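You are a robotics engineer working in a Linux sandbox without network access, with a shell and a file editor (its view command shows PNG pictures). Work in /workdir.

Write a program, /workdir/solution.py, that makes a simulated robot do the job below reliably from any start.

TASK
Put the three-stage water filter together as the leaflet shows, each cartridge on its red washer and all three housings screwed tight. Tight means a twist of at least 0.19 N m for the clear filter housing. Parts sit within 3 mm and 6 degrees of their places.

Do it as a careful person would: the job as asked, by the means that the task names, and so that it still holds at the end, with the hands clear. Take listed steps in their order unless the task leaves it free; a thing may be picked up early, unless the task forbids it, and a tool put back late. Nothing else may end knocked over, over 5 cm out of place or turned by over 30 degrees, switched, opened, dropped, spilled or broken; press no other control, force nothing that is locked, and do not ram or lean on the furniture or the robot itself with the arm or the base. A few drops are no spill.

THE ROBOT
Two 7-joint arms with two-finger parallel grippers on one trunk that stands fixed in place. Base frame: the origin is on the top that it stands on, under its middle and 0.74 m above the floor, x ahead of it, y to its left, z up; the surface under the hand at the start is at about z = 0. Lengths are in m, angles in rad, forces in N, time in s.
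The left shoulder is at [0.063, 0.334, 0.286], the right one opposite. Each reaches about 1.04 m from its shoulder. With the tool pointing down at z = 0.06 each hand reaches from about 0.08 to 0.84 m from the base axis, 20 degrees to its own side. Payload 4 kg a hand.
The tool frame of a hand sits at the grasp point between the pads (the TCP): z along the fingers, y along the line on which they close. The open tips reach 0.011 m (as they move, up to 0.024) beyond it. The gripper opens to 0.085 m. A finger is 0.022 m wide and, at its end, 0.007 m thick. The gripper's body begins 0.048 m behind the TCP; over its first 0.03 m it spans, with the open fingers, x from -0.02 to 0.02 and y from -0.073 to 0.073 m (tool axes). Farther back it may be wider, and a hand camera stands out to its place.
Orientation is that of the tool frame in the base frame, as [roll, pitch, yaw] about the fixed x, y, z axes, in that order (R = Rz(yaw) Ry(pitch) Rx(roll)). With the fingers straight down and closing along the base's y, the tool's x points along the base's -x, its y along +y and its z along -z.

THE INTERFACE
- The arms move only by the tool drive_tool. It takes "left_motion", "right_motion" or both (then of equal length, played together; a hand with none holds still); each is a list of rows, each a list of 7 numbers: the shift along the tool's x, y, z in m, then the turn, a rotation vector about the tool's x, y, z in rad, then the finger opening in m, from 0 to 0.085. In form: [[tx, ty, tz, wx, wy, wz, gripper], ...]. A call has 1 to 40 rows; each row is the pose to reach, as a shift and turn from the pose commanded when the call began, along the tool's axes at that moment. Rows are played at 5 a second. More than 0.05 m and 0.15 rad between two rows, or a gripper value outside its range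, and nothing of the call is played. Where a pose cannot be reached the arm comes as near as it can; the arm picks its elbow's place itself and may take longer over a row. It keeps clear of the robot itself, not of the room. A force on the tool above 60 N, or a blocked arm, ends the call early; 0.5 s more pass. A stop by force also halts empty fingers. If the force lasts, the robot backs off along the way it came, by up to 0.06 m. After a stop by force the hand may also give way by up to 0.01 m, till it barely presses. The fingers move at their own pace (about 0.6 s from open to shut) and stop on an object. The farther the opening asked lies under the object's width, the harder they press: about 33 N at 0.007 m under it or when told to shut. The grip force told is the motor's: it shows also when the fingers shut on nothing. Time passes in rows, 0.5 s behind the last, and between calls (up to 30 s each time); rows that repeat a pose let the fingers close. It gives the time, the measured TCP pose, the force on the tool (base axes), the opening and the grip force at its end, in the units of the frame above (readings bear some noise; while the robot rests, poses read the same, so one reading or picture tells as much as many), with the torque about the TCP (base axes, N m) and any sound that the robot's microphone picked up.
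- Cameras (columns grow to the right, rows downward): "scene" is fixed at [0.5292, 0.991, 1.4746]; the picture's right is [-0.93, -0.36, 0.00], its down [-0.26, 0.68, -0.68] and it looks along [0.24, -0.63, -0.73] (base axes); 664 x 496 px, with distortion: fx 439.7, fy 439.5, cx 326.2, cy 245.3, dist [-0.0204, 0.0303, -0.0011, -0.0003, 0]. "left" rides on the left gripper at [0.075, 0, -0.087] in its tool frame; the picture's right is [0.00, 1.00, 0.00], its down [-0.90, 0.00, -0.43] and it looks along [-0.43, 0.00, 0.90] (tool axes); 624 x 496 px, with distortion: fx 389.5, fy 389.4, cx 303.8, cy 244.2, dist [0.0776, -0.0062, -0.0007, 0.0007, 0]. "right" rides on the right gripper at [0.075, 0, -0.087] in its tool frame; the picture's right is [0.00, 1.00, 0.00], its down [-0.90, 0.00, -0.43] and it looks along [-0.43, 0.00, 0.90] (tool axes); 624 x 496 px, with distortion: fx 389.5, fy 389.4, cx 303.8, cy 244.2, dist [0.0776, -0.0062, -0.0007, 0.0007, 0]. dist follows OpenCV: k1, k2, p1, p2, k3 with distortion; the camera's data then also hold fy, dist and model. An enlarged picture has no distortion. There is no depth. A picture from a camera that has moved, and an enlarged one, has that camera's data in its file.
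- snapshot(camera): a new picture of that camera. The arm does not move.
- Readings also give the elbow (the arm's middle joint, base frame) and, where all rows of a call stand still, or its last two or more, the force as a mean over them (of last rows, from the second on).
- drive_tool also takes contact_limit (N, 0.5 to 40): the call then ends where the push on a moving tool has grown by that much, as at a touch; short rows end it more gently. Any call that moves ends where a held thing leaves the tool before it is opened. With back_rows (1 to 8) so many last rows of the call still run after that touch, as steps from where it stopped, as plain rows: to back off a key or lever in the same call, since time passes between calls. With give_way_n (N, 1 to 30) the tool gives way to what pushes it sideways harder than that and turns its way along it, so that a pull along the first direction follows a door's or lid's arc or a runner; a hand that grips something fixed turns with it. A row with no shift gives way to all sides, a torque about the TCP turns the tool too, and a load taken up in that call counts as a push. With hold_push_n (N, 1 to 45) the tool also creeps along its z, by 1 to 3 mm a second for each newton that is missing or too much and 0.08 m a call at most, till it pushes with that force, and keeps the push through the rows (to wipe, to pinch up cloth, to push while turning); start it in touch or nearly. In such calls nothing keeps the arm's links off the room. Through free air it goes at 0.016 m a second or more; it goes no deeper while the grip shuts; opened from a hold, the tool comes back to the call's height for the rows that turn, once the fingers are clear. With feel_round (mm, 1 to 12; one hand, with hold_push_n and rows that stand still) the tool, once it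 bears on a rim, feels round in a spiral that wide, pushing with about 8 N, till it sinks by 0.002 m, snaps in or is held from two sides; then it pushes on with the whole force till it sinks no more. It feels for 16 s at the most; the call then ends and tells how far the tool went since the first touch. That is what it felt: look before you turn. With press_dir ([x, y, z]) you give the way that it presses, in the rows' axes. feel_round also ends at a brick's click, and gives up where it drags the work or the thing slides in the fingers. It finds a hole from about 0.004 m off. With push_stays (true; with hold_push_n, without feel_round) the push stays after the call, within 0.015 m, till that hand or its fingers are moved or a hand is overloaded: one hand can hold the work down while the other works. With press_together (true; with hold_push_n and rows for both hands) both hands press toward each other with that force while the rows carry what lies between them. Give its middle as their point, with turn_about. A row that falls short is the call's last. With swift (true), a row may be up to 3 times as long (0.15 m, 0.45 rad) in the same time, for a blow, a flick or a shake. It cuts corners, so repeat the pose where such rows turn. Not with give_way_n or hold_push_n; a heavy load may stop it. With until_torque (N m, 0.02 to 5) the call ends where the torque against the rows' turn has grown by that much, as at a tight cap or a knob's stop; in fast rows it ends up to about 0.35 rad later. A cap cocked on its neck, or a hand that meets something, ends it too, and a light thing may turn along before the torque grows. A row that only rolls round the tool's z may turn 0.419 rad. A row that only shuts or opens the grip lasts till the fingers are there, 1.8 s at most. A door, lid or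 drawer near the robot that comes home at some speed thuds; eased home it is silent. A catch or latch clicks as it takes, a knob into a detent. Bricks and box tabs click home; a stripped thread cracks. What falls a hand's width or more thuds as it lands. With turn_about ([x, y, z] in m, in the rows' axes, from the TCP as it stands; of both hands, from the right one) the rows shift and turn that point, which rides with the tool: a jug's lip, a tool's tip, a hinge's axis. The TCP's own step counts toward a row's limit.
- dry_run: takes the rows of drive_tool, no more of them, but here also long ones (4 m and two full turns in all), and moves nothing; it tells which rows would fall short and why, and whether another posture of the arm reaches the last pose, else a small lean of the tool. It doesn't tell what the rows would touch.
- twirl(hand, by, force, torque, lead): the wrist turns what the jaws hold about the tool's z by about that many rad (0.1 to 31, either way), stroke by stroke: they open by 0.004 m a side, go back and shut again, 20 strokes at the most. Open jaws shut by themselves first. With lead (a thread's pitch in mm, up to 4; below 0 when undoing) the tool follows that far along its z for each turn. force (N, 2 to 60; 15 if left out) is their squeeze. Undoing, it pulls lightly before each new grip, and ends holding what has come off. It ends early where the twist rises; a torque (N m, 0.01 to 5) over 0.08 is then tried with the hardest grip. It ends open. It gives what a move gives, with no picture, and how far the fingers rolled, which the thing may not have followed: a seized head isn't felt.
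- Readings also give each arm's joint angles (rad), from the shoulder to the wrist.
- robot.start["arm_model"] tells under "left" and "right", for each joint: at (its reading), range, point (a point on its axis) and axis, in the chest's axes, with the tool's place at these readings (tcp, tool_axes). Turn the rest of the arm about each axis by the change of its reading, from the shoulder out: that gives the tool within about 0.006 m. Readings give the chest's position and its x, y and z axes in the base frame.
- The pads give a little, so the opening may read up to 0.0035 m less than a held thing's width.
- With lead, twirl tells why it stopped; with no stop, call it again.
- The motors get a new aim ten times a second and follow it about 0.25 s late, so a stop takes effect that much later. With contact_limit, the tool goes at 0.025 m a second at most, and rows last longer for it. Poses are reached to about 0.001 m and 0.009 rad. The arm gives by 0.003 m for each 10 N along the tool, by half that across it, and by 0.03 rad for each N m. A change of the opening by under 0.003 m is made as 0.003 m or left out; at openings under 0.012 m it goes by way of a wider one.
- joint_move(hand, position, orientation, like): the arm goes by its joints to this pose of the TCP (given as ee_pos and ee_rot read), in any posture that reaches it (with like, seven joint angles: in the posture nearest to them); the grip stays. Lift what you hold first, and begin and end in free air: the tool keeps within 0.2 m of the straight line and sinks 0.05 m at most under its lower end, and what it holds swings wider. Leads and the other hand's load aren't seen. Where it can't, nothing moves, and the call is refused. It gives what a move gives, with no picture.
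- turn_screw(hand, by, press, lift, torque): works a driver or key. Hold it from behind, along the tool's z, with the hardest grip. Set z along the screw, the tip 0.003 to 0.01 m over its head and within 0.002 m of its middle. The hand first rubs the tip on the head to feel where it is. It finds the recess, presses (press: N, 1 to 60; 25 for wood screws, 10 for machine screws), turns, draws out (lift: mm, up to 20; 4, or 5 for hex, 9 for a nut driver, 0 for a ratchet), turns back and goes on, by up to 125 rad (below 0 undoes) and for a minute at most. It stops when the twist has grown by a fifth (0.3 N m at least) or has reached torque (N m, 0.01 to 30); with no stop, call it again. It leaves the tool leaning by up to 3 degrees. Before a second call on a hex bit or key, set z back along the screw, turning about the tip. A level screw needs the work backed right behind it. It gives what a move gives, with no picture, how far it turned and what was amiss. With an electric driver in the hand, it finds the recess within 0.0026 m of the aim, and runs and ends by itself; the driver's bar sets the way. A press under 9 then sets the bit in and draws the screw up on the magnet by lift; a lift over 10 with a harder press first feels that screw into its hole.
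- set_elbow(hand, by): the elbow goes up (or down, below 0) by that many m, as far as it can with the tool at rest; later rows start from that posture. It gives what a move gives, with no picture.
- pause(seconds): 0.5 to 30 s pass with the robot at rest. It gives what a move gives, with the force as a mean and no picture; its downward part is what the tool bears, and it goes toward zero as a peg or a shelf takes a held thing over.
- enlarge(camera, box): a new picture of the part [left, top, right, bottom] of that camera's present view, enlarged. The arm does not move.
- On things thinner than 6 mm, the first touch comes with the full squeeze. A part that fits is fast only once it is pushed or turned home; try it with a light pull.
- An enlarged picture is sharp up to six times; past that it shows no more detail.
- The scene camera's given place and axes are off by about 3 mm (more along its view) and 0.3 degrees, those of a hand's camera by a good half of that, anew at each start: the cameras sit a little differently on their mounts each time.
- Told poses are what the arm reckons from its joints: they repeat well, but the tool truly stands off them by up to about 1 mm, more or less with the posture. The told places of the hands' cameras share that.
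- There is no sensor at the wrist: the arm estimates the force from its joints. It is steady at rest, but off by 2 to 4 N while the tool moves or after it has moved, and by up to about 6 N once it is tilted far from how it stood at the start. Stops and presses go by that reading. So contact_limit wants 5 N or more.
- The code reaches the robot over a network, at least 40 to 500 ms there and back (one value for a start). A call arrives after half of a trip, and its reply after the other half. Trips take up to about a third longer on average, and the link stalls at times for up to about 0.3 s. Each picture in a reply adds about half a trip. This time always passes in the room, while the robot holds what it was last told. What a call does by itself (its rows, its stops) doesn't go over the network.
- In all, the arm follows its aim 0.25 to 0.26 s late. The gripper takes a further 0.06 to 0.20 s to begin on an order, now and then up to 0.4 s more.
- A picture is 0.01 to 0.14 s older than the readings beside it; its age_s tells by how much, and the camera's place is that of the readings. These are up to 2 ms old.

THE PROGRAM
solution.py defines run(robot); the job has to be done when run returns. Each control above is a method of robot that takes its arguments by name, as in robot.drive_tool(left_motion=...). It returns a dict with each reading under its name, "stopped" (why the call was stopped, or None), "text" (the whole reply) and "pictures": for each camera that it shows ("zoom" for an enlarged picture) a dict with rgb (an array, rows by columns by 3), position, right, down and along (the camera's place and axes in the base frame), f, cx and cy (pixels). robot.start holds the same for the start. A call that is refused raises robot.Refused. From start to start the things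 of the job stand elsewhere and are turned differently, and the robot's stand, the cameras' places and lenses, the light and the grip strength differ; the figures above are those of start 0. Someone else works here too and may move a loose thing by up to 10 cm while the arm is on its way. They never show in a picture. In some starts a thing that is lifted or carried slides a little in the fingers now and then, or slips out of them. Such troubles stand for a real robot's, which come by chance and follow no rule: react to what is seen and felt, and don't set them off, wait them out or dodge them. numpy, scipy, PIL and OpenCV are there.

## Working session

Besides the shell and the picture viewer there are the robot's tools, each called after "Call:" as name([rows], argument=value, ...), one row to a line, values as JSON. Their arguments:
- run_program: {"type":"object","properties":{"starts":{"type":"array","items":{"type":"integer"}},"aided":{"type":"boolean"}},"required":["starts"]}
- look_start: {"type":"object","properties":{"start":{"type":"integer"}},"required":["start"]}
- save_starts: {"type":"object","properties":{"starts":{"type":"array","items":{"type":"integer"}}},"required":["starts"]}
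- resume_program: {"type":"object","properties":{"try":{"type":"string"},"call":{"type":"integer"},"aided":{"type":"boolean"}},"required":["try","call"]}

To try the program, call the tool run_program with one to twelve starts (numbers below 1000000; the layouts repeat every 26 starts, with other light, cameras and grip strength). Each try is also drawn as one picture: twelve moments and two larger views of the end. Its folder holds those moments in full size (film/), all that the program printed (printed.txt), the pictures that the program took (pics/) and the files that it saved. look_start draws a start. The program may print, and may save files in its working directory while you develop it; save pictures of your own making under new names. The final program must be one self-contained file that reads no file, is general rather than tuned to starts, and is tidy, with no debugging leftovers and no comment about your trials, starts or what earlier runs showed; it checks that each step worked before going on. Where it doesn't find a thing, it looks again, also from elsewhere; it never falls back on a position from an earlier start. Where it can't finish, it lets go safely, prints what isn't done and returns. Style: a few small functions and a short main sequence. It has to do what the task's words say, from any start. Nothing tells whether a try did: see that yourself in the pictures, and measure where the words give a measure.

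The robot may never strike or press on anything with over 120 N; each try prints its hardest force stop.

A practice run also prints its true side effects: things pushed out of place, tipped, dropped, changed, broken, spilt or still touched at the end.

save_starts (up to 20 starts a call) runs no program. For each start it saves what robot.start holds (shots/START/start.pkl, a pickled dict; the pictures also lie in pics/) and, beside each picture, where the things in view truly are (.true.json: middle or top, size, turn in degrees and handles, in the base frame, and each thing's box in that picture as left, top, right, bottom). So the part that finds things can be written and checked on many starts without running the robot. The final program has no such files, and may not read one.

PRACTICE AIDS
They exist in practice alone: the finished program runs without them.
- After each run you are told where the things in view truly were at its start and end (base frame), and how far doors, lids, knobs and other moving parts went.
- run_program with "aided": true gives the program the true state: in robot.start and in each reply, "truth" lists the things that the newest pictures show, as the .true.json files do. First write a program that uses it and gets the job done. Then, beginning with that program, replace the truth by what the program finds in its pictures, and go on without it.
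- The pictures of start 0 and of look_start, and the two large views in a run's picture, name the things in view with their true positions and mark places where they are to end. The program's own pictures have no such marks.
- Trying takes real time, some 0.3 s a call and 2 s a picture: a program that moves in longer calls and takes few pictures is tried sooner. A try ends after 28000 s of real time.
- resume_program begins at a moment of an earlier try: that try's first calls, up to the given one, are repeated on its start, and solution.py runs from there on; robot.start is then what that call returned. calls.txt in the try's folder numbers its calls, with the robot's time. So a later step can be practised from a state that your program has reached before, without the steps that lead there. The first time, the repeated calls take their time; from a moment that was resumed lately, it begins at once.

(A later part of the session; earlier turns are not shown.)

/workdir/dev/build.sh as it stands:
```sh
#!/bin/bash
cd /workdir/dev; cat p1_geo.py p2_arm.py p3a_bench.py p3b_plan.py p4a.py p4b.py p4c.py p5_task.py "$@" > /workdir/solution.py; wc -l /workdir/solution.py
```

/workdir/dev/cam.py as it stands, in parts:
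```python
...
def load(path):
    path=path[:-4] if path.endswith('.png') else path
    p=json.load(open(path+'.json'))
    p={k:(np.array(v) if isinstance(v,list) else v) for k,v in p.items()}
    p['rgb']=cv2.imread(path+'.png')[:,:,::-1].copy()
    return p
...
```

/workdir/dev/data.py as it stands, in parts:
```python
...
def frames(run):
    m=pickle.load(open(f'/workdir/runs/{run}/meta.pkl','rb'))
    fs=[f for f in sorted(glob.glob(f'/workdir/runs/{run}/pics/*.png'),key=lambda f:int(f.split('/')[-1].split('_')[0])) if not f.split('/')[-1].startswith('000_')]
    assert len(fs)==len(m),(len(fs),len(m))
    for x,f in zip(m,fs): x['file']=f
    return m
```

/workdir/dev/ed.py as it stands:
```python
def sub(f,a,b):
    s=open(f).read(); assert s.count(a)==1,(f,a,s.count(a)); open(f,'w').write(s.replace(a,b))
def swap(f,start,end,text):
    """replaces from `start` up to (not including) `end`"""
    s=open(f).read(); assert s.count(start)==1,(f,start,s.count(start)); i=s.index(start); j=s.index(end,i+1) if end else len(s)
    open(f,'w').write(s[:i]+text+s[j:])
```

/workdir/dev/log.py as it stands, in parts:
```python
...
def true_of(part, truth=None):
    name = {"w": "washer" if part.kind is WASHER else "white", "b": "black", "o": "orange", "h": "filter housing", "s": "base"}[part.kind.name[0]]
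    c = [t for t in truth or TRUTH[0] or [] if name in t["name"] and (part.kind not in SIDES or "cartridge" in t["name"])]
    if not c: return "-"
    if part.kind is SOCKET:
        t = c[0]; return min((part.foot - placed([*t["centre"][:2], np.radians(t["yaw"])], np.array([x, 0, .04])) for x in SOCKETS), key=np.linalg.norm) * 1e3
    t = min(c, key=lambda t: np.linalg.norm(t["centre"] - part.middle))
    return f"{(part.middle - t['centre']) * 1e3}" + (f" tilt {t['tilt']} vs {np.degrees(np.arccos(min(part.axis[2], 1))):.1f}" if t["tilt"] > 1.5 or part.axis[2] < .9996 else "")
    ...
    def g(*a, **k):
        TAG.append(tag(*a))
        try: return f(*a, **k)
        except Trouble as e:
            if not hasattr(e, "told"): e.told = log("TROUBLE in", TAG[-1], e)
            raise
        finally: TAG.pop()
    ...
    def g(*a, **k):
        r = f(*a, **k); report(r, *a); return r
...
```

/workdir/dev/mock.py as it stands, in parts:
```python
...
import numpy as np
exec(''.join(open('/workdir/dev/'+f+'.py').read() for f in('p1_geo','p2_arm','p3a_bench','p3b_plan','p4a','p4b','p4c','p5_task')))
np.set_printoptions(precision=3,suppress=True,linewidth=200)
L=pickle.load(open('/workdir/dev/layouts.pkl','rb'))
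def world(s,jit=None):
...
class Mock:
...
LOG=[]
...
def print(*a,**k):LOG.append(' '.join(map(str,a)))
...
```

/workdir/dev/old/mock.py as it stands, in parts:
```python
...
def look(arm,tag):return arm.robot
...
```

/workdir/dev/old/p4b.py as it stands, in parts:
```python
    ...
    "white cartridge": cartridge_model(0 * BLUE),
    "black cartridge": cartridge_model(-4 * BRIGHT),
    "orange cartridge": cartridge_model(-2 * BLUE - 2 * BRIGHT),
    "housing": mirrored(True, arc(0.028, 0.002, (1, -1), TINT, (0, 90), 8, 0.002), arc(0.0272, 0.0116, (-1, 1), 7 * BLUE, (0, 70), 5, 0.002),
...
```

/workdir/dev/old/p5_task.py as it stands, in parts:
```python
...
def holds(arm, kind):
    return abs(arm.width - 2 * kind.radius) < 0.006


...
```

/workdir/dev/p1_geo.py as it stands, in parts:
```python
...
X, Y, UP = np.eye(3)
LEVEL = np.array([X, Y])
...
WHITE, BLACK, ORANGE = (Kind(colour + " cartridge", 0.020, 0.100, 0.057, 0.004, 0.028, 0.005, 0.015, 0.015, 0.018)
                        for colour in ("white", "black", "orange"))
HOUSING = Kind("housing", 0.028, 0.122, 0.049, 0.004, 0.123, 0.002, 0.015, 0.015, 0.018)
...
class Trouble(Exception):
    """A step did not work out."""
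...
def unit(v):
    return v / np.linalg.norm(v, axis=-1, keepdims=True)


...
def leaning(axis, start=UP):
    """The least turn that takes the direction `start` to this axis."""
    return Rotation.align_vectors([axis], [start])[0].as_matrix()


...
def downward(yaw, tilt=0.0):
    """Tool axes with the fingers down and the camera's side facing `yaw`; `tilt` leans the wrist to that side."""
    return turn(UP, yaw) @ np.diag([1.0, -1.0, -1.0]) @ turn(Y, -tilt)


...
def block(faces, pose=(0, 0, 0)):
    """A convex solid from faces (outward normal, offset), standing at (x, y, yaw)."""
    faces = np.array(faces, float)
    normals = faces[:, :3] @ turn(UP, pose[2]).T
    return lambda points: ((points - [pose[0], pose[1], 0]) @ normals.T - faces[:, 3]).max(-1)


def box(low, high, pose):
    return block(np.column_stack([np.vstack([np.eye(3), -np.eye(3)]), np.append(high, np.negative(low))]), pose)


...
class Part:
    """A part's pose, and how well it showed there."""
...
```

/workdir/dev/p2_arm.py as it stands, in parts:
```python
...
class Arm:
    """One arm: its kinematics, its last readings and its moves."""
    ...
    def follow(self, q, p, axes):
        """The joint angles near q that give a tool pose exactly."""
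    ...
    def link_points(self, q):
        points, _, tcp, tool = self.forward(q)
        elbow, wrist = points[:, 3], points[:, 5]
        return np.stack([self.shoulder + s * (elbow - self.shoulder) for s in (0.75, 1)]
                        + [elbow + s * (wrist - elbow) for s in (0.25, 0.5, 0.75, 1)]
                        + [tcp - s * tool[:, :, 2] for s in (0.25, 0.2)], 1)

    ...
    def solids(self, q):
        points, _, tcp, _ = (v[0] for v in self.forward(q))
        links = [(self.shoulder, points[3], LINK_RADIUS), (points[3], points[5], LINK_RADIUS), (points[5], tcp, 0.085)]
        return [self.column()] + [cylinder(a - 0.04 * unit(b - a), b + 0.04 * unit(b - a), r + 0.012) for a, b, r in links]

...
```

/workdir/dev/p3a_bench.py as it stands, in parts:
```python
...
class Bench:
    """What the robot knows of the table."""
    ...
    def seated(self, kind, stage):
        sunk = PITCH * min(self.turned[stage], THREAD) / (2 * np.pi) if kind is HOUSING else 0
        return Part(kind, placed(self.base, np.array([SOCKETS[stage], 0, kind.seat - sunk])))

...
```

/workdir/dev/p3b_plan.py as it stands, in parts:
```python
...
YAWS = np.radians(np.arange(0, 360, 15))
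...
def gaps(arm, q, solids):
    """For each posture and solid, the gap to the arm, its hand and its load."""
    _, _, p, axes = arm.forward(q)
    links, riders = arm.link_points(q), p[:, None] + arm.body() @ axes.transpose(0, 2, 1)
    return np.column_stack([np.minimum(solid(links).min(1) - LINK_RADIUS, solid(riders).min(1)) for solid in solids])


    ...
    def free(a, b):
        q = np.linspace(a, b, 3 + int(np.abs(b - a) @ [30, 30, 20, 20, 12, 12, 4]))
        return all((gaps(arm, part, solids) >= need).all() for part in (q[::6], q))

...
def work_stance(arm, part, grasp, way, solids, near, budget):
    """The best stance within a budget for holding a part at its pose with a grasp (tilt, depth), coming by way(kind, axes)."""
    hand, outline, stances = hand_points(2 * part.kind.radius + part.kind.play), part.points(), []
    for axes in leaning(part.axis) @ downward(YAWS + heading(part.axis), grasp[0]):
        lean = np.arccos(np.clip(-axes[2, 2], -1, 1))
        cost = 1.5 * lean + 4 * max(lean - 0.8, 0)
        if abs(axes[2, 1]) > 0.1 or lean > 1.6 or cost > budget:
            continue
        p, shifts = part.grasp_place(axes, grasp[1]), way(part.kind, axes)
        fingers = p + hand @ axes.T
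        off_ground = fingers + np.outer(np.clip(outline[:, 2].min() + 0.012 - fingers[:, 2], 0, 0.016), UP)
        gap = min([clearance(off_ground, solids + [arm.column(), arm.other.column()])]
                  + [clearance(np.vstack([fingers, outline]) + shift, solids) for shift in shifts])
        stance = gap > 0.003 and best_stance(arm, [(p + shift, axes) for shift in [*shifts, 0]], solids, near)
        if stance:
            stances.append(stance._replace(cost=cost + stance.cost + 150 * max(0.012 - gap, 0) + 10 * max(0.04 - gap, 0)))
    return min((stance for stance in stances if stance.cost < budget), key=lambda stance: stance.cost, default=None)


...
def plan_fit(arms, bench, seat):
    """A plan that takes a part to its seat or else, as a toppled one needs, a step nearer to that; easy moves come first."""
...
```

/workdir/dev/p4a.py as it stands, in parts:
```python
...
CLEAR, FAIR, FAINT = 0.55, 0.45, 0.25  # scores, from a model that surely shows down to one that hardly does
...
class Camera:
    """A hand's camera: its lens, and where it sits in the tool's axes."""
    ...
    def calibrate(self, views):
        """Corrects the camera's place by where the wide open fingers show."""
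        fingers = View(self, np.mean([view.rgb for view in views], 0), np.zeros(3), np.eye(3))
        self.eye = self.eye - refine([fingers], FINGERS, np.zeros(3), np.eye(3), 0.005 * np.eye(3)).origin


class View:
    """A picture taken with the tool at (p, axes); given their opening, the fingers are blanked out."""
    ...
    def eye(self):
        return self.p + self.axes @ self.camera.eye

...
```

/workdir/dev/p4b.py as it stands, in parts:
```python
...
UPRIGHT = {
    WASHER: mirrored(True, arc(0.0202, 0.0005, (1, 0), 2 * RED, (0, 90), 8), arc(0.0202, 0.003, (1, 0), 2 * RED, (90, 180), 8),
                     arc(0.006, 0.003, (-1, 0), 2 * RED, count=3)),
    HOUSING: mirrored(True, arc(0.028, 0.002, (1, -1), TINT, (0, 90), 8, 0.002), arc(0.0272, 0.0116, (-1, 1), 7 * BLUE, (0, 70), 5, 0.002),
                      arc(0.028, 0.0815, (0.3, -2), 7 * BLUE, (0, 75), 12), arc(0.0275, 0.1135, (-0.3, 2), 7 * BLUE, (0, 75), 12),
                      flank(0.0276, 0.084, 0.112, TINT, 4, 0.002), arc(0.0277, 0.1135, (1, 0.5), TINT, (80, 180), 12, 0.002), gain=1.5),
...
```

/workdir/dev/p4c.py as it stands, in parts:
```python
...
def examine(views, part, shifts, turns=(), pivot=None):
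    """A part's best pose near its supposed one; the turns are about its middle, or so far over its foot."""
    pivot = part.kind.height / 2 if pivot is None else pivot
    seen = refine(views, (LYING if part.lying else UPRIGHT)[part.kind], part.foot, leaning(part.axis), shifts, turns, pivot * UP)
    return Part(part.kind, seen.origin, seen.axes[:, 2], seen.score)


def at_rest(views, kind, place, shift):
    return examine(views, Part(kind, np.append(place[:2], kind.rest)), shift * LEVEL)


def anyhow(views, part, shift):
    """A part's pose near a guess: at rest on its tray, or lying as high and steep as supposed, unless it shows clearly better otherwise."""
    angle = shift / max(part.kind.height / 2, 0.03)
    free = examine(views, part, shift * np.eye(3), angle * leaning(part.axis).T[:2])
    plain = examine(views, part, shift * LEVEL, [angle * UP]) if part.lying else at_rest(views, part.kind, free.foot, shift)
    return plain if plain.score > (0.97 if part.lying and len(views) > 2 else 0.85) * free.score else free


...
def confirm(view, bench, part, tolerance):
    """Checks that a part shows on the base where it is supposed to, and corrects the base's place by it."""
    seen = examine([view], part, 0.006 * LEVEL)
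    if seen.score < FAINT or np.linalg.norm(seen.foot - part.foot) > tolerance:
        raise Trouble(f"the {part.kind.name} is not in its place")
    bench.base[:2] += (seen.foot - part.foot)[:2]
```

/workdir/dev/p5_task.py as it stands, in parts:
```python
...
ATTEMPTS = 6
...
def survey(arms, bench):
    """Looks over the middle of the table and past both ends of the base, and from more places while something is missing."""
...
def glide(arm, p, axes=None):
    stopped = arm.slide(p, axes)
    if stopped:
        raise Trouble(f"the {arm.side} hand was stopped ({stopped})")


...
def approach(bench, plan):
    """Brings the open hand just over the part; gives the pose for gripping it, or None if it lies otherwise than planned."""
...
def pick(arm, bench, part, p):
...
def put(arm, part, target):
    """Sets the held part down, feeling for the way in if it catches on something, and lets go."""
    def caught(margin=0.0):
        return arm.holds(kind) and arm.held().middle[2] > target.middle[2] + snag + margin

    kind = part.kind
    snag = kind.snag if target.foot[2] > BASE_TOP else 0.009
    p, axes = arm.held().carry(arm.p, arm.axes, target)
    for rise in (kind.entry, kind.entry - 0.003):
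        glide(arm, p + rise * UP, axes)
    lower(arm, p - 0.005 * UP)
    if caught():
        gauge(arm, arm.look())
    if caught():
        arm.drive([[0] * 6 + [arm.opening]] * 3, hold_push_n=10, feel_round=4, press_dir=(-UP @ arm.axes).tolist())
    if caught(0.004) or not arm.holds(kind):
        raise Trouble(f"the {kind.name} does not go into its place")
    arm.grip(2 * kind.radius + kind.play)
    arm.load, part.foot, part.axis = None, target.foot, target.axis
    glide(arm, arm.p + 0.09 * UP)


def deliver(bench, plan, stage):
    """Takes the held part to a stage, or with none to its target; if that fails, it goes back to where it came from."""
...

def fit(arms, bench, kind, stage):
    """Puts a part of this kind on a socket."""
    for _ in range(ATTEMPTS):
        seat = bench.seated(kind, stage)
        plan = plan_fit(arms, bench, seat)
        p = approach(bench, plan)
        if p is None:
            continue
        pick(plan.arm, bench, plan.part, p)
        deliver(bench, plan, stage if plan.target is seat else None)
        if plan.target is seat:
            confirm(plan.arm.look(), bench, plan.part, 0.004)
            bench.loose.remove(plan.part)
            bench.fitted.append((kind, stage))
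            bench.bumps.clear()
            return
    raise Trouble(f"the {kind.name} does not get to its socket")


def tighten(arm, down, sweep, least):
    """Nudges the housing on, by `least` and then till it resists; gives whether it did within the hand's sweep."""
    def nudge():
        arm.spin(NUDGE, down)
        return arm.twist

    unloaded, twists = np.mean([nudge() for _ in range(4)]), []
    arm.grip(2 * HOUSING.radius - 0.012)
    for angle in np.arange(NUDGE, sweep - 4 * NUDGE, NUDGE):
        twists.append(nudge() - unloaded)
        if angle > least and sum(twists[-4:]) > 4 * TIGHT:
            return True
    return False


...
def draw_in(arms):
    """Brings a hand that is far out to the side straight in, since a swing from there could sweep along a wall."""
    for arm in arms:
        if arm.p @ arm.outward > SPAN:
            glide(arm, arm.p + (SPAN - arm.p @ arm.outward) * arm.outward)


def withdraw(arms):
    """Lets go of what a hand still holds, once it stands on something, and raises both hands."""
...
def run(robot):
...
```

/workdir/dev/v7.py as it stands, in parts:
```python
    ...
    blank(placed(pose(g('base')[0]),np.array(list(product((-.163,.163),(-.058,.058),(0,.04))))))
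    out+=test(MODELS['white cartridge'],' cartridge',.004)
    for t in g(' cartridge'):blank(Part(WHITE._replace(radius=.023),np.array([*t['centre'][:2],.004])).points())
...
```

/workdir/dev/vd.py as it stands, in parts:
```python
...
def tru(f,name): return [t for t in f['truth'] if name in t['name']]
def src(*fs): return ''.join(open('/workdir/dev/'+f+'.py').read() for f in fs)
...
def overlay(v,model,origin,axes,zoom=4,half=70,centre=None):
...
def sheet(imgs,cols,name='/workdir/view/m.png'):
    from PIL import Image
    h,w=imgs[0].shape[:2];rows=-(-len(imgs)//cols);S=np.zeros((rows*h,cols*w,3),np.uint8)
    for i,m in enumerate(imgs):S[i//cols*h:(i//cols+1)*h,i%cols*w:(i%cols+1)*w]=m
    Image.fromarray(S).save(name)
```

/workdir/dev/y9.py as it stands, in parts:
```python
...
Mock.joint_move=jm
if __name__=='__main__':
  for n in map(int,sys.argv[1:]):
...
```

```bash
cd /workdir/dev; cat data.py; cat vd.py | head -50; ls /workdir/runs/*/meta.pkl | sed 's/.*runs.//;s/.meta.pkl//' | tr '\n' ' '; cat /workdir/runs/030_start116/pics/324_left.json | tr -d ' \n'
```

```text
import pickle,glob,sys,numpy as np
sys.path.insert(0,'/workdir/dev')
import cam
def frames(run):
    m=pickle.load(open(f'/workdir/runs/{run}/meta.pkl','rb'))
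    fs=[f for f in sorted(glob.glob(f'/workdir/runs/{run}/pics/*.png'),key=lambda f:int(f.split('/')[-1].split('_')[0])) if not f.split('/')[-1].startswith('000_')]
    assert len(fs)==len(m),(len(fs),len(m))
    for x,f in zip(m,fs): x['file']=f
    return m
# vision test helpers
import sys,glob,pickle,types,time
sys.path.insert(0,'/workdir/dev')
import data,cam,mont
import numpy as np
np.set_printoptions(precision=2,suppress=True,linewidth=200)
RUNS=['019_start%d'%i for i in(1,3,4,6,7,8,9,10,11,13,15,16)]+['018_start%d'%i for i in(2,5,12,35)]+['017_start14']
def tru(f,name): return [t for t in f['truth'] if name in t['name']]
def src(*fs): return ''.join(open('/workdir/dev/'+f+'.py').read() for f in fs)
def views_of(r,G,cal=True):
    F=data.frames(r);C={}
    for f in F:
        p=cam.load(f['file'])
        if f['side'] not in C: C[f['side']]=G['Camera'](p,f['p'],f['axes'])
        f['view']=G['View'](C[f['side']],p['rgb'],f['p'],f['axes'],f['width'])
    if cal:
        for s,c in C.items(): c.calibrate([f['view'] for f in F[:8] if f['side']==s])
    return F
def first_survey(F):
    n=[f['tag']!='survey' for f in F].index(True);return F[:n]
def overlay(v,model,origin,axes,zoom=4,half=70,centre=None):
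    import cv2
    img=cv2.remap(v.rgb,*v.camera.maps,cv2.INTER_LINEAR)
    fr=axes
    if model.round:
        ac=np.cross(axes[:,2],v.eye-origin);ac/=np.linalg.norm(ac);fr=np.stack([np.cross(ac,axes[:,2]),ac,axes[:,2]],1)
    P=v.pixels(origin+model.probes[:,:3]@fr.T);Q=v.pixels(origin+(model.probes[:,:3]+0.001*model.probes[:,3:6])@fr.T)
    c=P.mean(0) if centre is None else v.pixels(centre)
    M=np.array([[zoom,0,zoom*(half-c[0])],[0,zoom,zoom*(half-c[1])]],float)
    out=cv2.warpAffine(img,M,(2*half*zoom,2*half*zoom),flags=cv2.INTER_CUBIC)
    for p,q in zip(P,Q):
        a=M@[*p,1];b=M@[*q,1];cv2.circle(out,tuple(np.int32(a.round())),2,(0,255,0),-1);cv2.line(out,tuple(np.int32(a.round())),tuple(np.int32(b.round())),(255,255,0),1)
    return out
def sheet(imgs,cols,name='/workdir/view/m.png'):
    from PIL import Image
    h,w=imgs[0].shape[:2];rows=-(-len(imgs)//cols);S=np.zeros((rows*h,cols*w,3),np.uint8)
    for i,m in enumerate(imgs):S[i//cols*h:(i//cols+1)*h,i%cols*w:(i%cols+1)*w]=m
    Image.fromarray(S).save(name)
014_start1 015_start1 016_start1 017_start14 017_start19 018_start0 018_start12 018_start19 018_start2 018_start35 018_start5 019_start1 019_start10 019_start11 019_start13 019_start15 019_start16 019_start3 019_start4 019_start6 019_start7 019_start8 019_start9 020_start11 020_start19 021_start17 021_start18 021_start20 021_start21 023_start22 023_start23 023_start24 023_start25 024_start22 024_start23 024_start24 024_start25 026_start1 026_start12 026_start22 026_start5 027_start13 027_start18 027_start2 027_start21 027_start7 027_start9 029_start18 029_start2 029_start30 029_start31 029_start38 035_start106 035_start111 035_start116 {"position":[0.4089,0.0233,0.3715],"right":[0.8621,-0.5068,0.0041],"down":[-0.4597,-0.7786,0.4272],"along":[-0.2132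,-0.3702,-0.9042],"f":389.5,"cx":303.8,"cy":244.2,"fy":389.4,"dist":[0.0776,-0.0062,-0.0007,0.0007,0],"model":"radial","age_s":0.04}
```

```bash
cd /workdir/dev; cat > a1.py <<'E'
# housing at-rest fit vs. viewing angle, all pick frames; caches frames
from vd import *
exec(src('p1_geo','p2_arm','p3a_bench','p3b_plan','p4a','p4b','p4c'));G=globals()
out=[]
for r in sorted(x.split('/')[-2] for x in glob.glob('/workdir/runs/*/meta.pkl')):
    if r[:3]<'019':continue
    try:F=data.frames(r)
    except AssertionError:continue
    C={}
    for i,f in enumerate(F):
        if f['side'] not in C:
            C[f['side']]=Camera(cam.load(f['file']),f['p'],f['axes'])
            S=[g for g in F[i:i+4] if g['side']==f['side'] and g['width']>.083]
            if len(S)==4:C[f['side']].calibrate([View(C[f['side']],cam.load(g['file'])['rgb'],g['p'],g['axes'],g['width']) for g in S])
        t=f['tag']
        if t[0] in('pick','peek','check','screw') and f['truth']:
            f['camera']=C[f['side']];f['run']=r;out.append({k:v for k,v in f.items() if k!='camera'}|{'eye':C[f['side']].eye,'matrix':C[f['side']].matrix})
pickle.dump(out,open('near.pkl','wb'));print(len(out))
E
time python3 a1.py; cat > a2.py <<'E'
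from vd import *
exec(src('p1_geo','p2_arm','p3a_bench','p3b_plan','p4a','p4b','p4c'));G=globals()
NEAR=pickle.load(open('near.pkl','rb'))
def view(f):
    p=cam.load(f['file']);c=Camera(p,f['p'],f['axes']);c.eye,c.matrix=f['eye'],f['matrix'];return View(c,p['rgb'],f['p'],f['axes'],f['width'])
KN={'housing':(HOUSING,'filter housing'),'white cartridge':(WHITE,'white'),'black cartridge':(BLACK,'black'),'orange cartridge':(ORANGE,'orange')}
def picks(name):
    kind,key=KN[name]
    for f in NEAR:
        if f['tag'][0]=='pick' and f['tag'][1]==name:
            T=[t for t in tru(f,key)]
            if not T:continue
            t=min(T,key=lambda t:np.linalg.norm((t['centre']-f['p'])[:2]))
            if t['tilt']<1 and abs(t['centre'][2]-kind.height/2-kind.rest)<.002:
                part=Part(kind,np.array([*t['centre'][:2],kind.rest]));eye=f['p']+f['axes']@f['eye']
                yield f,part,np.linalg.norm((eye-part.foot)[:2]),np.degrees(np.arccos(unit(eye-part.middle)[2]))
if __name__=='__main__':
  for name in KN:
    R=[];rng=np.random.default_rng(0)
    for f,part,off,ang in picks(name):
        if ang>14 and rng.random()>.3:continue
        v=view(f);g=replace(part,foot=part.foot+[*rng.normal(0,.001,2),0]);a=anyhow([v],g,.01);b=at_rest([v],part.kind,g.foot,.005)
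        R.append((ang,a.score,a.at_rest,np.linalg.norm(a.middle-part.middle)*1e3,b.score,np.linalg.norm(b.middle-part.middle)*1e3))
    R=np.array(R);print(name)
    for lo,hi in((0,5),(5,8),(8,11),(11,14),(14,20),(20,60)):
        r=R[(R[:,0]>=lo)&(R[:,0]<hi)]
        if len(r):print(f'  {lo}-{hi} n={len(r)} score min {r[:,1].min():.2f} med {np.median(r[:,1]):.2f} rest {r[:,2].mean():.2f} err max {r[:,3].max():.1f} | plain min {r[:,4].min():.2f} err max {r[:,5].max():.1f}')
E
time python3 a2.py
```

```text
1783
housing
  0-5 n=6 score min 0.25 med 0.29 rest 0.00 err max 8.1 | plain min 0.19 err max 4.0
  5-8 n=9 score min 0.13 med 0.22 rest 0.56 err max 6.3 | plain min 0.13 err max 4.1
  8-11 n=2 score min 0.39 med 0.39 rest 1.00 err max 1.9 | plain min 0.39 err max 1.8
  11-14 n=9 score min 0.38 med 0.42 rest 0.56 err max 2.5 | plain min 0.33 err max 1.1
  14-20 n=5 score min 0.56 med 0.67 rest 1.00 err max 1.3 | plain min 0.56 err max 1.3
  20-60 n=61 score min 0.65 med 0.82 rest 1.00 err max 1.7 | plain min 0.65 err max 1.6
white cartridge
  8-11 n=1 score min 0.92 med 0.92 rest 1.00 err max 0.7 | plain min 0.92 err max 0.7
  11-14 n=1 score min 0.78 med 0.78 rest 1.00 err max 0.4 | plain min 0.78 err max 0.4
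  14-20 n=4 score min 0.75 med 0.81 rest 1.00 err max 2.0 | plain min 0.75 err max 1.9
  20-60 n=11 score min 0.67 med 0.77 rest 1.00 err max 1.2 | plain min 0.67 err max 1.1
black cartridge
  11-14 n=1 score min 0.87 med 0.87 rest 1.00 err max 0.9 | plain min 0.87 err max 0.9
  14-20 n=4 score min 0.88 med 0.93 rest 1.00 err max 0.6 | plain min 0.88 err max 0.6
  20-60 n=10 score min 0.86 med 0.90 rest 1.00 err max 0.8 | plain min 0.86 err max 0.8
orange cartridge
  20-60 n=13 score min 0.89 med 0.92 rest 1.00 err max 0.8 | plain min 0.89 err max 0.8
real	0m8.866s
user	0m8.014s
sys	0m1.156s

real	0m12.147s
user	0m12.396s
sys	0m0.427s
```

```bash
cd /workdir/dev; cat > a3.py <<'E'
from a2 import *
import json
F=data.frames('035_start116');f0=[f for f in F if f['side']=='left'][0];p0=cam.load(f0['file'])
M=np.array([p0['right'],p0['down'],p0['along']])@f0['axes'];E0=(np.array(p0['position'])-f0['p'])@f0['axes']
ref=[f for f in NEAR if f['run']=='035_start116' and f['side']=='left'][0]
def V(n,w):
    file=f'/workdir/runs/030_start116/pics/{n}_left.png';p=cam.load(file)
    u,_,vt=np.linalg.svd(np.linalg.inv(np.array([p['right'],p['down'],p['along']]))@M);ax=u@vt
    return view(dict(file=file,p=np.array(p['position'])-ax@E0,axes=ax,width=w,eye=ref['eye'],matrix=ref['matrix']))
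seat=Part(HOUSING,np.array([.372,-.043,.049]));ims=[]
def show(n,v,s):print(n,'tcp',(v.p*1e3).round(1),'z',v.axes[:,2].round(3),'| foot',(s.foot*1e3).round(1),'axis',s.axis.round(3),round(s.score,2),'in hand',(((s.foot+.122*s.axis)-v.p)@v.axes*1e3).round(1));ims.append(overlay(v,UPRIGHT[HOUSING],s.foot,leaning(s.axis),2,150))
v=V(283,.056);s=examine([v],Part(HOUSING,v.p-.12*UP),.012*np.eye(3),.1*LEVEL);show(283,v,s)
vs=[]
for n in(315,317):
    vs.append(V(n,.074));s=anyhow(vs,seat,.01);show(n,vs[-1],s)
    print('   cart',(examine(vs,Part(BLACK,np.array([.372,-.043,.057])),.006*LEVEL).foot*1e3).round(1))
for n in(324,327,332):
    v=V(n,.056);s=examine([v],Part(HOUSING,v.p-.105*UP),.012*np.eye(3),.15*LEVEL);show(n,v,s)
    c=examine([v],Part(BLACK,np.array([.372,-.043,.057])),.008*LEVEL);print('   cart',(c.foot*1e3).round(1),round(c.score,2))
sheet(ims,3,'/tmp/m.png')
E
python3 a3.py
```

```text
283 tcp [374.2 -41.  283.3] z [ 0.  0. -1.] | foot [378.2 -43.3 155.9] axis [-0.01 -0.01  1.  ] 0.13 in hand [ 4.8 -1.   5.4]
315 tcp [369.8 -40.5 282.2] z [ 0.  0. -1.] | foot [371.7 -39.4  47.7] axis [-0.01 -0.01  1.  ] 0.63 in hand [ -0.1   1.3 112.5]
   cart [372.  -38.9  57. ]
317 tcp [371.7 -40.9 197.2] z [ 0.01  0.   -1.  ] | foot [371.8 -39.4  48.6] axis [-0.   -0.01  1.  ] 0.72 in hand [ 0.1 -0.6 26.6]
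   cart [372.2 -38.8  57. ]
324 tcp [370.5 -39.9 283.6] z [ 0.01  0.   -1.  ] | foot [368.8 -40.4 177.7] axis [0.03 0.02 1.  ] 0.59 in hand [  3.4   0.9 -16. ]
   cart [359.1 -38.1  57. ] 0.72
327 tcp [370.4 -40.  281.7] z [ 0.01  0.   -1.  ] | foot [368.6 -40.4 175.4] axis [0.03 0.02 1.  ] 0.61 in hand [  3.3   0.9 -15.5]
   cart [359.1 -38.3  57. ] 0.71
332 tcp [371.6 -41.9 268.6] z [ 0.02  0.04 -1.  ] | foot [371.3 -38.5 161.6] axis [ 0.01 -0.01  1.  ] 0.63 in hand [  2.8   0.2 -14.8]
   cart [359.3 -38.9  57. ] 0.56
```

View /tmp/m.png

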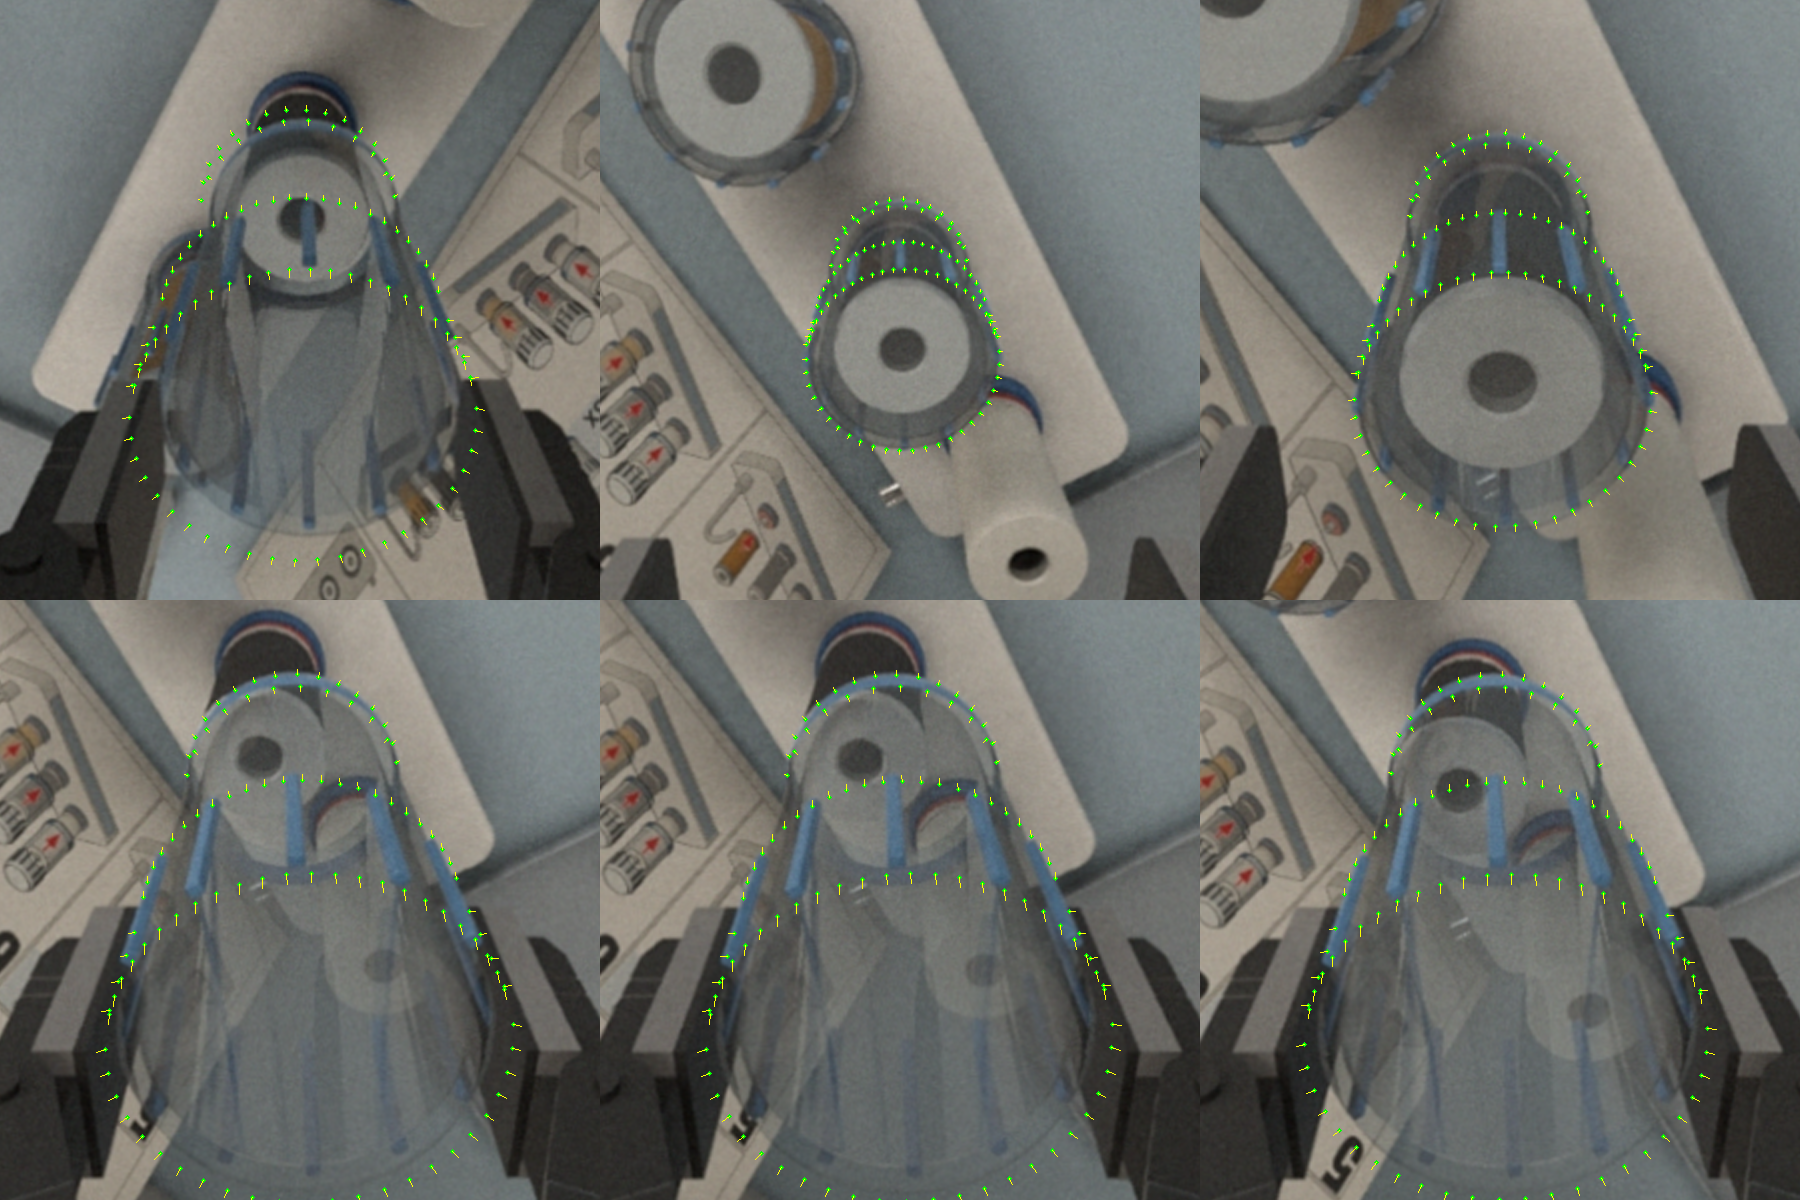

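```bash
cd /workdir/dev; python3 - <<'E'
from ed import *
sub('p3b_plan.py','''        cost = 1.5 * lean + 4 * max(lean - 0.8, 0)
''','''        cost = 1.5 * lean + 4 * max(lean - 0.8, 0) + 2.5 * end_on
''')
sub('p3b_plan.py','''    for axes in leaning(part.axis) @ downward(YAWS''','''    end_on = part.kind is HOUSING and -0.75 < grasp[0] < -0.2  # the camera would look along it, where it hardly shows
    for axes in leaning(part.axis) @ downward(YAWS''')
sub('p4c.py','''    return plain if plain.score > (0.97 if part.lying and len(views) > 2 else 0.85) * free.score else free
''','''    share = 0.97 if part.lying and len(views) > 2 else 0.85
    return free if free.score > max(FAIR, plain.score / share) else plain
''')
sub('p5_task.py','''    if caught(0.004) or not arm.holds(kind):
''','''    if caught(0.004):
''')
swap('p5_task.py','def fit(arms','def tighten(','''def fit(arms, bench, kind, stage):
    """Puts a part of this kind on a socket, unless one has slipped into place there."""
    for _ in range(ATTEMPTS):
        seat = bench.seated(kind, stage)
        plan = plan_fit(arms, bench, seat)
        p = approach(bench, plan)
        if p is None:
            continue
        if np.linalg.norm(plan.part.foot - seat.foot) < 0.005:
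            glide(plan.arm, p + 0.09 * UP)
        else:
            pick(plan.arm, bench, plan.part, p)
            deliver(bench, plan, stage if plan.target is seat else None)
            if plan.target is not seat:
                continue
        confirm(plan.arm.look(), bench, plan.part, 0.004)
        bench.loose.remove(plan.part)
        bench.fitted.append((kind, stage))
        bench.bumps.clear()
        return
    raise Trouble(f"the {kind.name} does not get to its socket")


''')
E
cat ed.py; ./build.sh; grep -n "def fit" -A26 p5_task.py | tail -8; cat > a4.py <<'E'
# normal flow in the mock from saved starts (true start poses): housing tilts, retries, distance to crank
from mock import *
import mock,os
from builtins import print
G=mock.__dict__;PL=[];_pf=G['plan_fit'];CR=[9];GP=[9]
def pf(arms,b,seat):
    p=_pf(arms,b,seat)
    if seat.kind is HOUSING:PL.append((p.arm.side[0],round(np.degrees(np.arcsin(p.put.axes[2,0]*-1))),round(float(p.pick.cost+p.put.cost),1)))
    return p
G['plan_fit']=pf
_jm=Mock.joint_move;_dt=Mock.drive_tool
def rec(s,k,q0):
    a=s.k[k];a.width=s.w[k];CR.append(gaps(a,np.linspace(q0,a.q,12),[s.crank]).min());o=s.k['left' if k=='right' else 'right'];GP.append(gaps(a,a.q,o.solids(o.q)).min())
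def jm(s,hand,**k):
    q0=s.k[hand].q;r=_jm(s,hand,**k);rec(s,hand,q0);return r
def dt(s,**k):
    h='left' if k.get('left_motion') else 'right';q0=s.k[h].q;r=_dt(s,**k);rec(s,h,q0);return r
Mock.joint_move=jm;Mock.drive_tool=dt
def make(n):
    m=Mock(n)
    if os.path.exists(f'/workdir/shots/{n}/start.pkl'):
        m.start=pickle.load(open(f'/workdir/shots/{n}/start.pkl','rb'));m.k={k:Arm(m,k) for k in('left','right')};m.bench=world(n)
        for a in m.k.values():a.q=a.follow(a.q,a.p,a.axes)
    c=[t['centre'][1] for t in L[n%26] if 'crank' in t['name']];y=c[0] if c else .79 if n%26==7 else .39
    m.crank=box([.25,y-.04,.38],[.35,y+.04,.58],(0,0,0));return m
if __name__=='__main__':
  for n in map(int,sys.argv[1:]):
    m=make(n);t=time.time();LOG.clear();PL.clear();CR[:]=[9];GP[:]=[9]
    if os.environ.get('SURVEY'):
        arms=[Arm(m,'left'),Arm(m,'right')];arms[0].other,arms[1].other=arms[::-1];draw_in(arms);withdraw(arms);survey(arms,Bench())
    else:run(m)
    print(n,[l for l in LOG if isinstance(l,str) and 'assembled' not in l] or '',PL,f'crank {min(CR)*1e3:.0f}@{np.argmin(CR)} other {min(GP)*1e3:.0f}',len(m.warn) or '',flush=True)
E
time ./par.sh a4.py 0 25
```

```text
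def sub(f,a,b):
    s=open(f).read(); assert s.count(a)==1,(f,a,s.count(a)); open(f,'w').write(s.replace(a,b))
def swap(f,start,end,text):
    """replaces from `start` up to (not including) `end`"""
    s=open(f).read(); assert s.count(start)==1,(f,start,s.count(start)); i=s.index(start); j=s.index(end,i+1) if end else len(s)
    open(f,'w').write(s[:i]+text+s[j:])
1128 /workdir/solution.py
183-        return
184-    raise Trouble(f"the {kind.name} does not get to its socket")
185-
186-
187-def tighten(arm, down, sweep, least):
188-    """Nudges the housing on, by `least` and then till it resists; gives whether it did within the hand's sweep."""
189-    def nudge():
190-        arm.spin(NUDGE, down)
0  [('r', 0, 0.3), ('r', 0, 0.4), ('r', 10, 1.2)] crank 59@2 other 38 
1  [('r', 30, 2.6), ('r', 10, 1.5), ('r', 10, 1.2)] crank 42@22 other 24 
2  [('r', 20, 2.6), ('r', 20, 1.5), ('r', 30, 2.5)] crank 21@1 other 0 1
3  [('r', 30, 3.0), ('r', 20, 1.5), ('r', 10, 1.2)] crank 39@2 other 10 
4  [('r', 30, 2.9), ('r', 20, 1.5), ('r', 10, 1.5)] crank 26@72 other 12 
5  [('r', -10, 1.2), ('r', 10, 1.2), ('l', 10, 1.3)] crank 30@293 other 37 
6  [('r', 30, 2.5), ('r', 20, 1.6), ('r', 10, 1.1)] crank 42@40 other 8 
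7  [('r', -10, 1.0), ('r', 10, 1.1), ('r', 30, 2.3)] crank 38@1 other 10 2
8  [('r', 30, 2.6), ('r', 10, 1.5), ('r', 10, 1.2)] crank 43@36 other 14 
9  [('r', 30, 2.9), ('r', 20, 1.5), ('r', 10, 1.3)] crank 16@1 other 20 
10  [('r', 30, 2.7), ('r', 20, 1.5), ('r', 10, 1.4)] crank 29@3 other 19 
11  [('r', 30, 3.6), ('r', 20, 1.5), ('r', 20, 1.7)] crank 58@230 other 13 
12  [('l', 0, 0.6), ('l', 0, 0.6), ('l', 0, 0.5)] crank -14@2 other 61 
13  [('r', 30, 3.1), ('r', 20, 1.5), ('r', 10, 1.3)] crank 19@1 other 9 
14  [('r', 30, 3.6), ('r', 20, 1.5), ('r', 20, 1.7)] crank 47@231 other 25 
15  [('r', 30, 2.6), ('r', 20, 1.6), ('r', 10, 1.4)] crank 29@92 other 20 
16  [('r', 30, 2.9), ('r', 20, 1.5), ('r', 10, 1.2)] crank 44@1 other 7 
17  [('r', 30, 3.1), ('r', 20, 1.5), ('r', 10, 1.5)] crank 35@1 other 5 
18  [('r', -10, 1.1), ('r', 10, 1.1), ('r', 30, 2.4)] crank 30@125 other 22 2
19  [('r', 0, 1.1), ('r', 10, 1.2), ('r', 30, 2.3)] crank 30@351 other 24 4
20  [('r', 30, 3.2), ('r', 20, 1.5), ('r', 10, 1.5)] crank 47@230 other 15 
21  [('r', 0, 0.9), ('r', 10, 1.1), ('r', 30, 2.4)] crank 30@298 other 43 
22  [('r', 30, 2.4), ('r', 10, 1.3), ('r', 0, 0.9)] crank 48@36 other 25 
23  [('r', 30, 3.7), ('r', 20, 1.7), ('r', 20, 1.7)] crank 43@37 other 3 
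24  [('r', 30, 2.6), ('r', 20, 1.6), ('r', 10, 1.3)] crank 25@69 other 6 
25  [('r', 30, 2.8), ('r', 20, 1.5), ('r', 10, 1.1)] crank 25@84 other 12 
real	4m15.268s
user	8m7.991s
sys	0m3.516s
```

```bash
cd /workdir/dev; python3 - <<'E'
import json,glob
seen=set()
for f in glob.glob('/workdir/shots/*/pics/*.true.json'):
    for t in json.load(open(f))['things']:
        if 'crank' in t['name']:
            k=json.dumps({a:b for a,b in t.items() if a!='box'})
            if k not in seen:seen.add(k);print(k[:400])
E
cat > a5.py <<'E'
from a4 import *
from builtins import print
for n in map(int,sys.argv[1:]):
    m=make(n)
    for k,a in m.k.items():
        g=gaps(a,a.q,[m.crank]).min()
        if g<.05:
            Lk=a.link_points(a.q)[0];print(n,k,round(g*1e3),a.q.round(2),a.p.round(2),Lk[m.crank(Lk).argmin()].round(2),Lk[1].round(2))
E
python3 a5.py 0 234 260 12 220 246 272 298 2 9 13 111 293 304 213
```

```text
{"name": "rack crank", "centre": [0.3, 0.39, 0.492], "handles": [[0.3, 0.37, 0.51]], "moves": "turns", "axis": [0.0, 1.0, 0.0], "pivot": [0.3, 0.414, 0.425], "now": 0.0, "shut_open": [0.0, 1080.0]}
{"name": "rack crank", "centre": [0.3, 0.79, 0.492], "handles": [[0.3, 0.77, 0.51]], "moves": "turns", "axis": [0.0, 1.0, 0.0], "pivot": [0.3, 0.814, 0.425], "now": 0.0, "shut_open": [0.0, 1080.0]}
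{"name": "rack crank", "centre": [0.3, -0.59, 0.492], "handles": [[0.3, -0.57, 0.51]], "moves": "turns", "axis": [0.0, -1.0, 0.0], "pivot": [0.3, -0.614, 0.425], "now": 0.0, "shut_open": [0.0, 1080.0]}
{"name": "rack crank", "centre": [0.7, -0.558, 0.492], "handles": [[0.686, -0.544, 0.51]], "moves": "turns", "axis": [0.71, -0.71, 0.0], "pivot": [0.717, -0.575, 0.425], "now": 0.0, "shut_open": [0.0, 1080.0]}
12 right -14 [ 1.98 -0.69  1.32  1.75  0.67  1.59  2.42] [ 0.41 -0.36  0.31] [ 0.23 -0.52  0.62] [ 0.17 -0.57  0.61]
272 right -5 [ 1.94 -0.66  1.32  1.74  0.64  1.58  2.47] [ 0.4  -0.36  0.32] [ 0.22 -0.51  0.62] [ 0.16 -0.56  0.62]
2 left 21 [ 0.33  0.57 -0.24  1.13  0.13  1.45  2.58] [0.54 0.09 0.3 ] [0.22 0.28 0.55] [0.27 0.26 0.64]
9 left 16 [ 0.29  0.59 -0.32  1.2   0.18  1.37  2.55] [0.54 0.09 0.27] [0.23 0.28 0.55] [0.28 0.27 0.64]
13 left 19 [ 0.41  0.43 -0.33  1.14  0.14  1.59  2.43] [0.46 0.06 0.37] [0.18 0.28 0.57] [0.22 0.27 0.67]
111 left -8 [-1.06  0.42  0.3   1.42 -0.12  1.32 -1.77] [0.21 0.78 0.28] [0.21 0.78 0.48] [0.14 0.48 0.67]
293 left -9 [-0.98  0.44  0.43  1.45 -0.19  1.29 -1.72] [0.21 0.78 0.27] [0.21 0.78 0.52] [0.16 0.48 0.67]
304 left -8 [-1.    0.44  0.4   1.46 -0.17  1.28 -1.73] [0.21 0.78 0.27] [0.21 0.78 0.52] [0.15 0.49 0.67]
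```

```bash
cd /workdir/dev; python3 - <<'E'
from ed import *
sub('a4.py',"m.crank=box([.25,y-.04,.38],[.35,y+.04,.58],(0,0,0));return m","""s=np.sign(y);c=box([.28,y-.04,.40],[.32,y+.04,.53],(0,0,0));w=block([[0,-s,0,-abs(y)-.055]])
    if n%26==0:c=box([-.02,-.04,.4],[.02,.04,.53],(.7,-.558,np.pi/4));w=block([[0,1,0,-.055]],(.7,-.558,np.pi/4))
    m.crank=lambda p:np.minimum(c(p),w(p));return m""")
E
export OMP_NUM_THREADS=1 OPENBLAS_NUM_THREADS=1; SURVEY=1 python3 a4.py $(ls /workdir/shots/*/start.pkl | cut -d/ -f4 | sort -n) | awk '{split($4,a,"@"); if (a[1]<45 || $2!="[]") print}' | cut -c1-150 | tr '\n' ';'
```

```text
2  [] crank 21@1 other 96 ;9  [] crank 16@1 other 91 ;12  [] crank 26@2 other 91 ;16  [] crank 44@3 other 91 ;111  [] crank -12@1 other 96 ;213  [] crank -32@1 other 96 ;218  [] crank 35@1 other 91 ;239  [] crank -32@1 other 96 ;243  [] crank 36@3 other 91 ;256  [] crank 34@1 other 96 ;272  [] crank 33@2 other 91 ;291  [] crank -32@1 other 96 ;293  [] crank -12@1 other 96 ;304  [] crank -12@1 other 96 ;307  [] crank -33@1 other 96 ;
```

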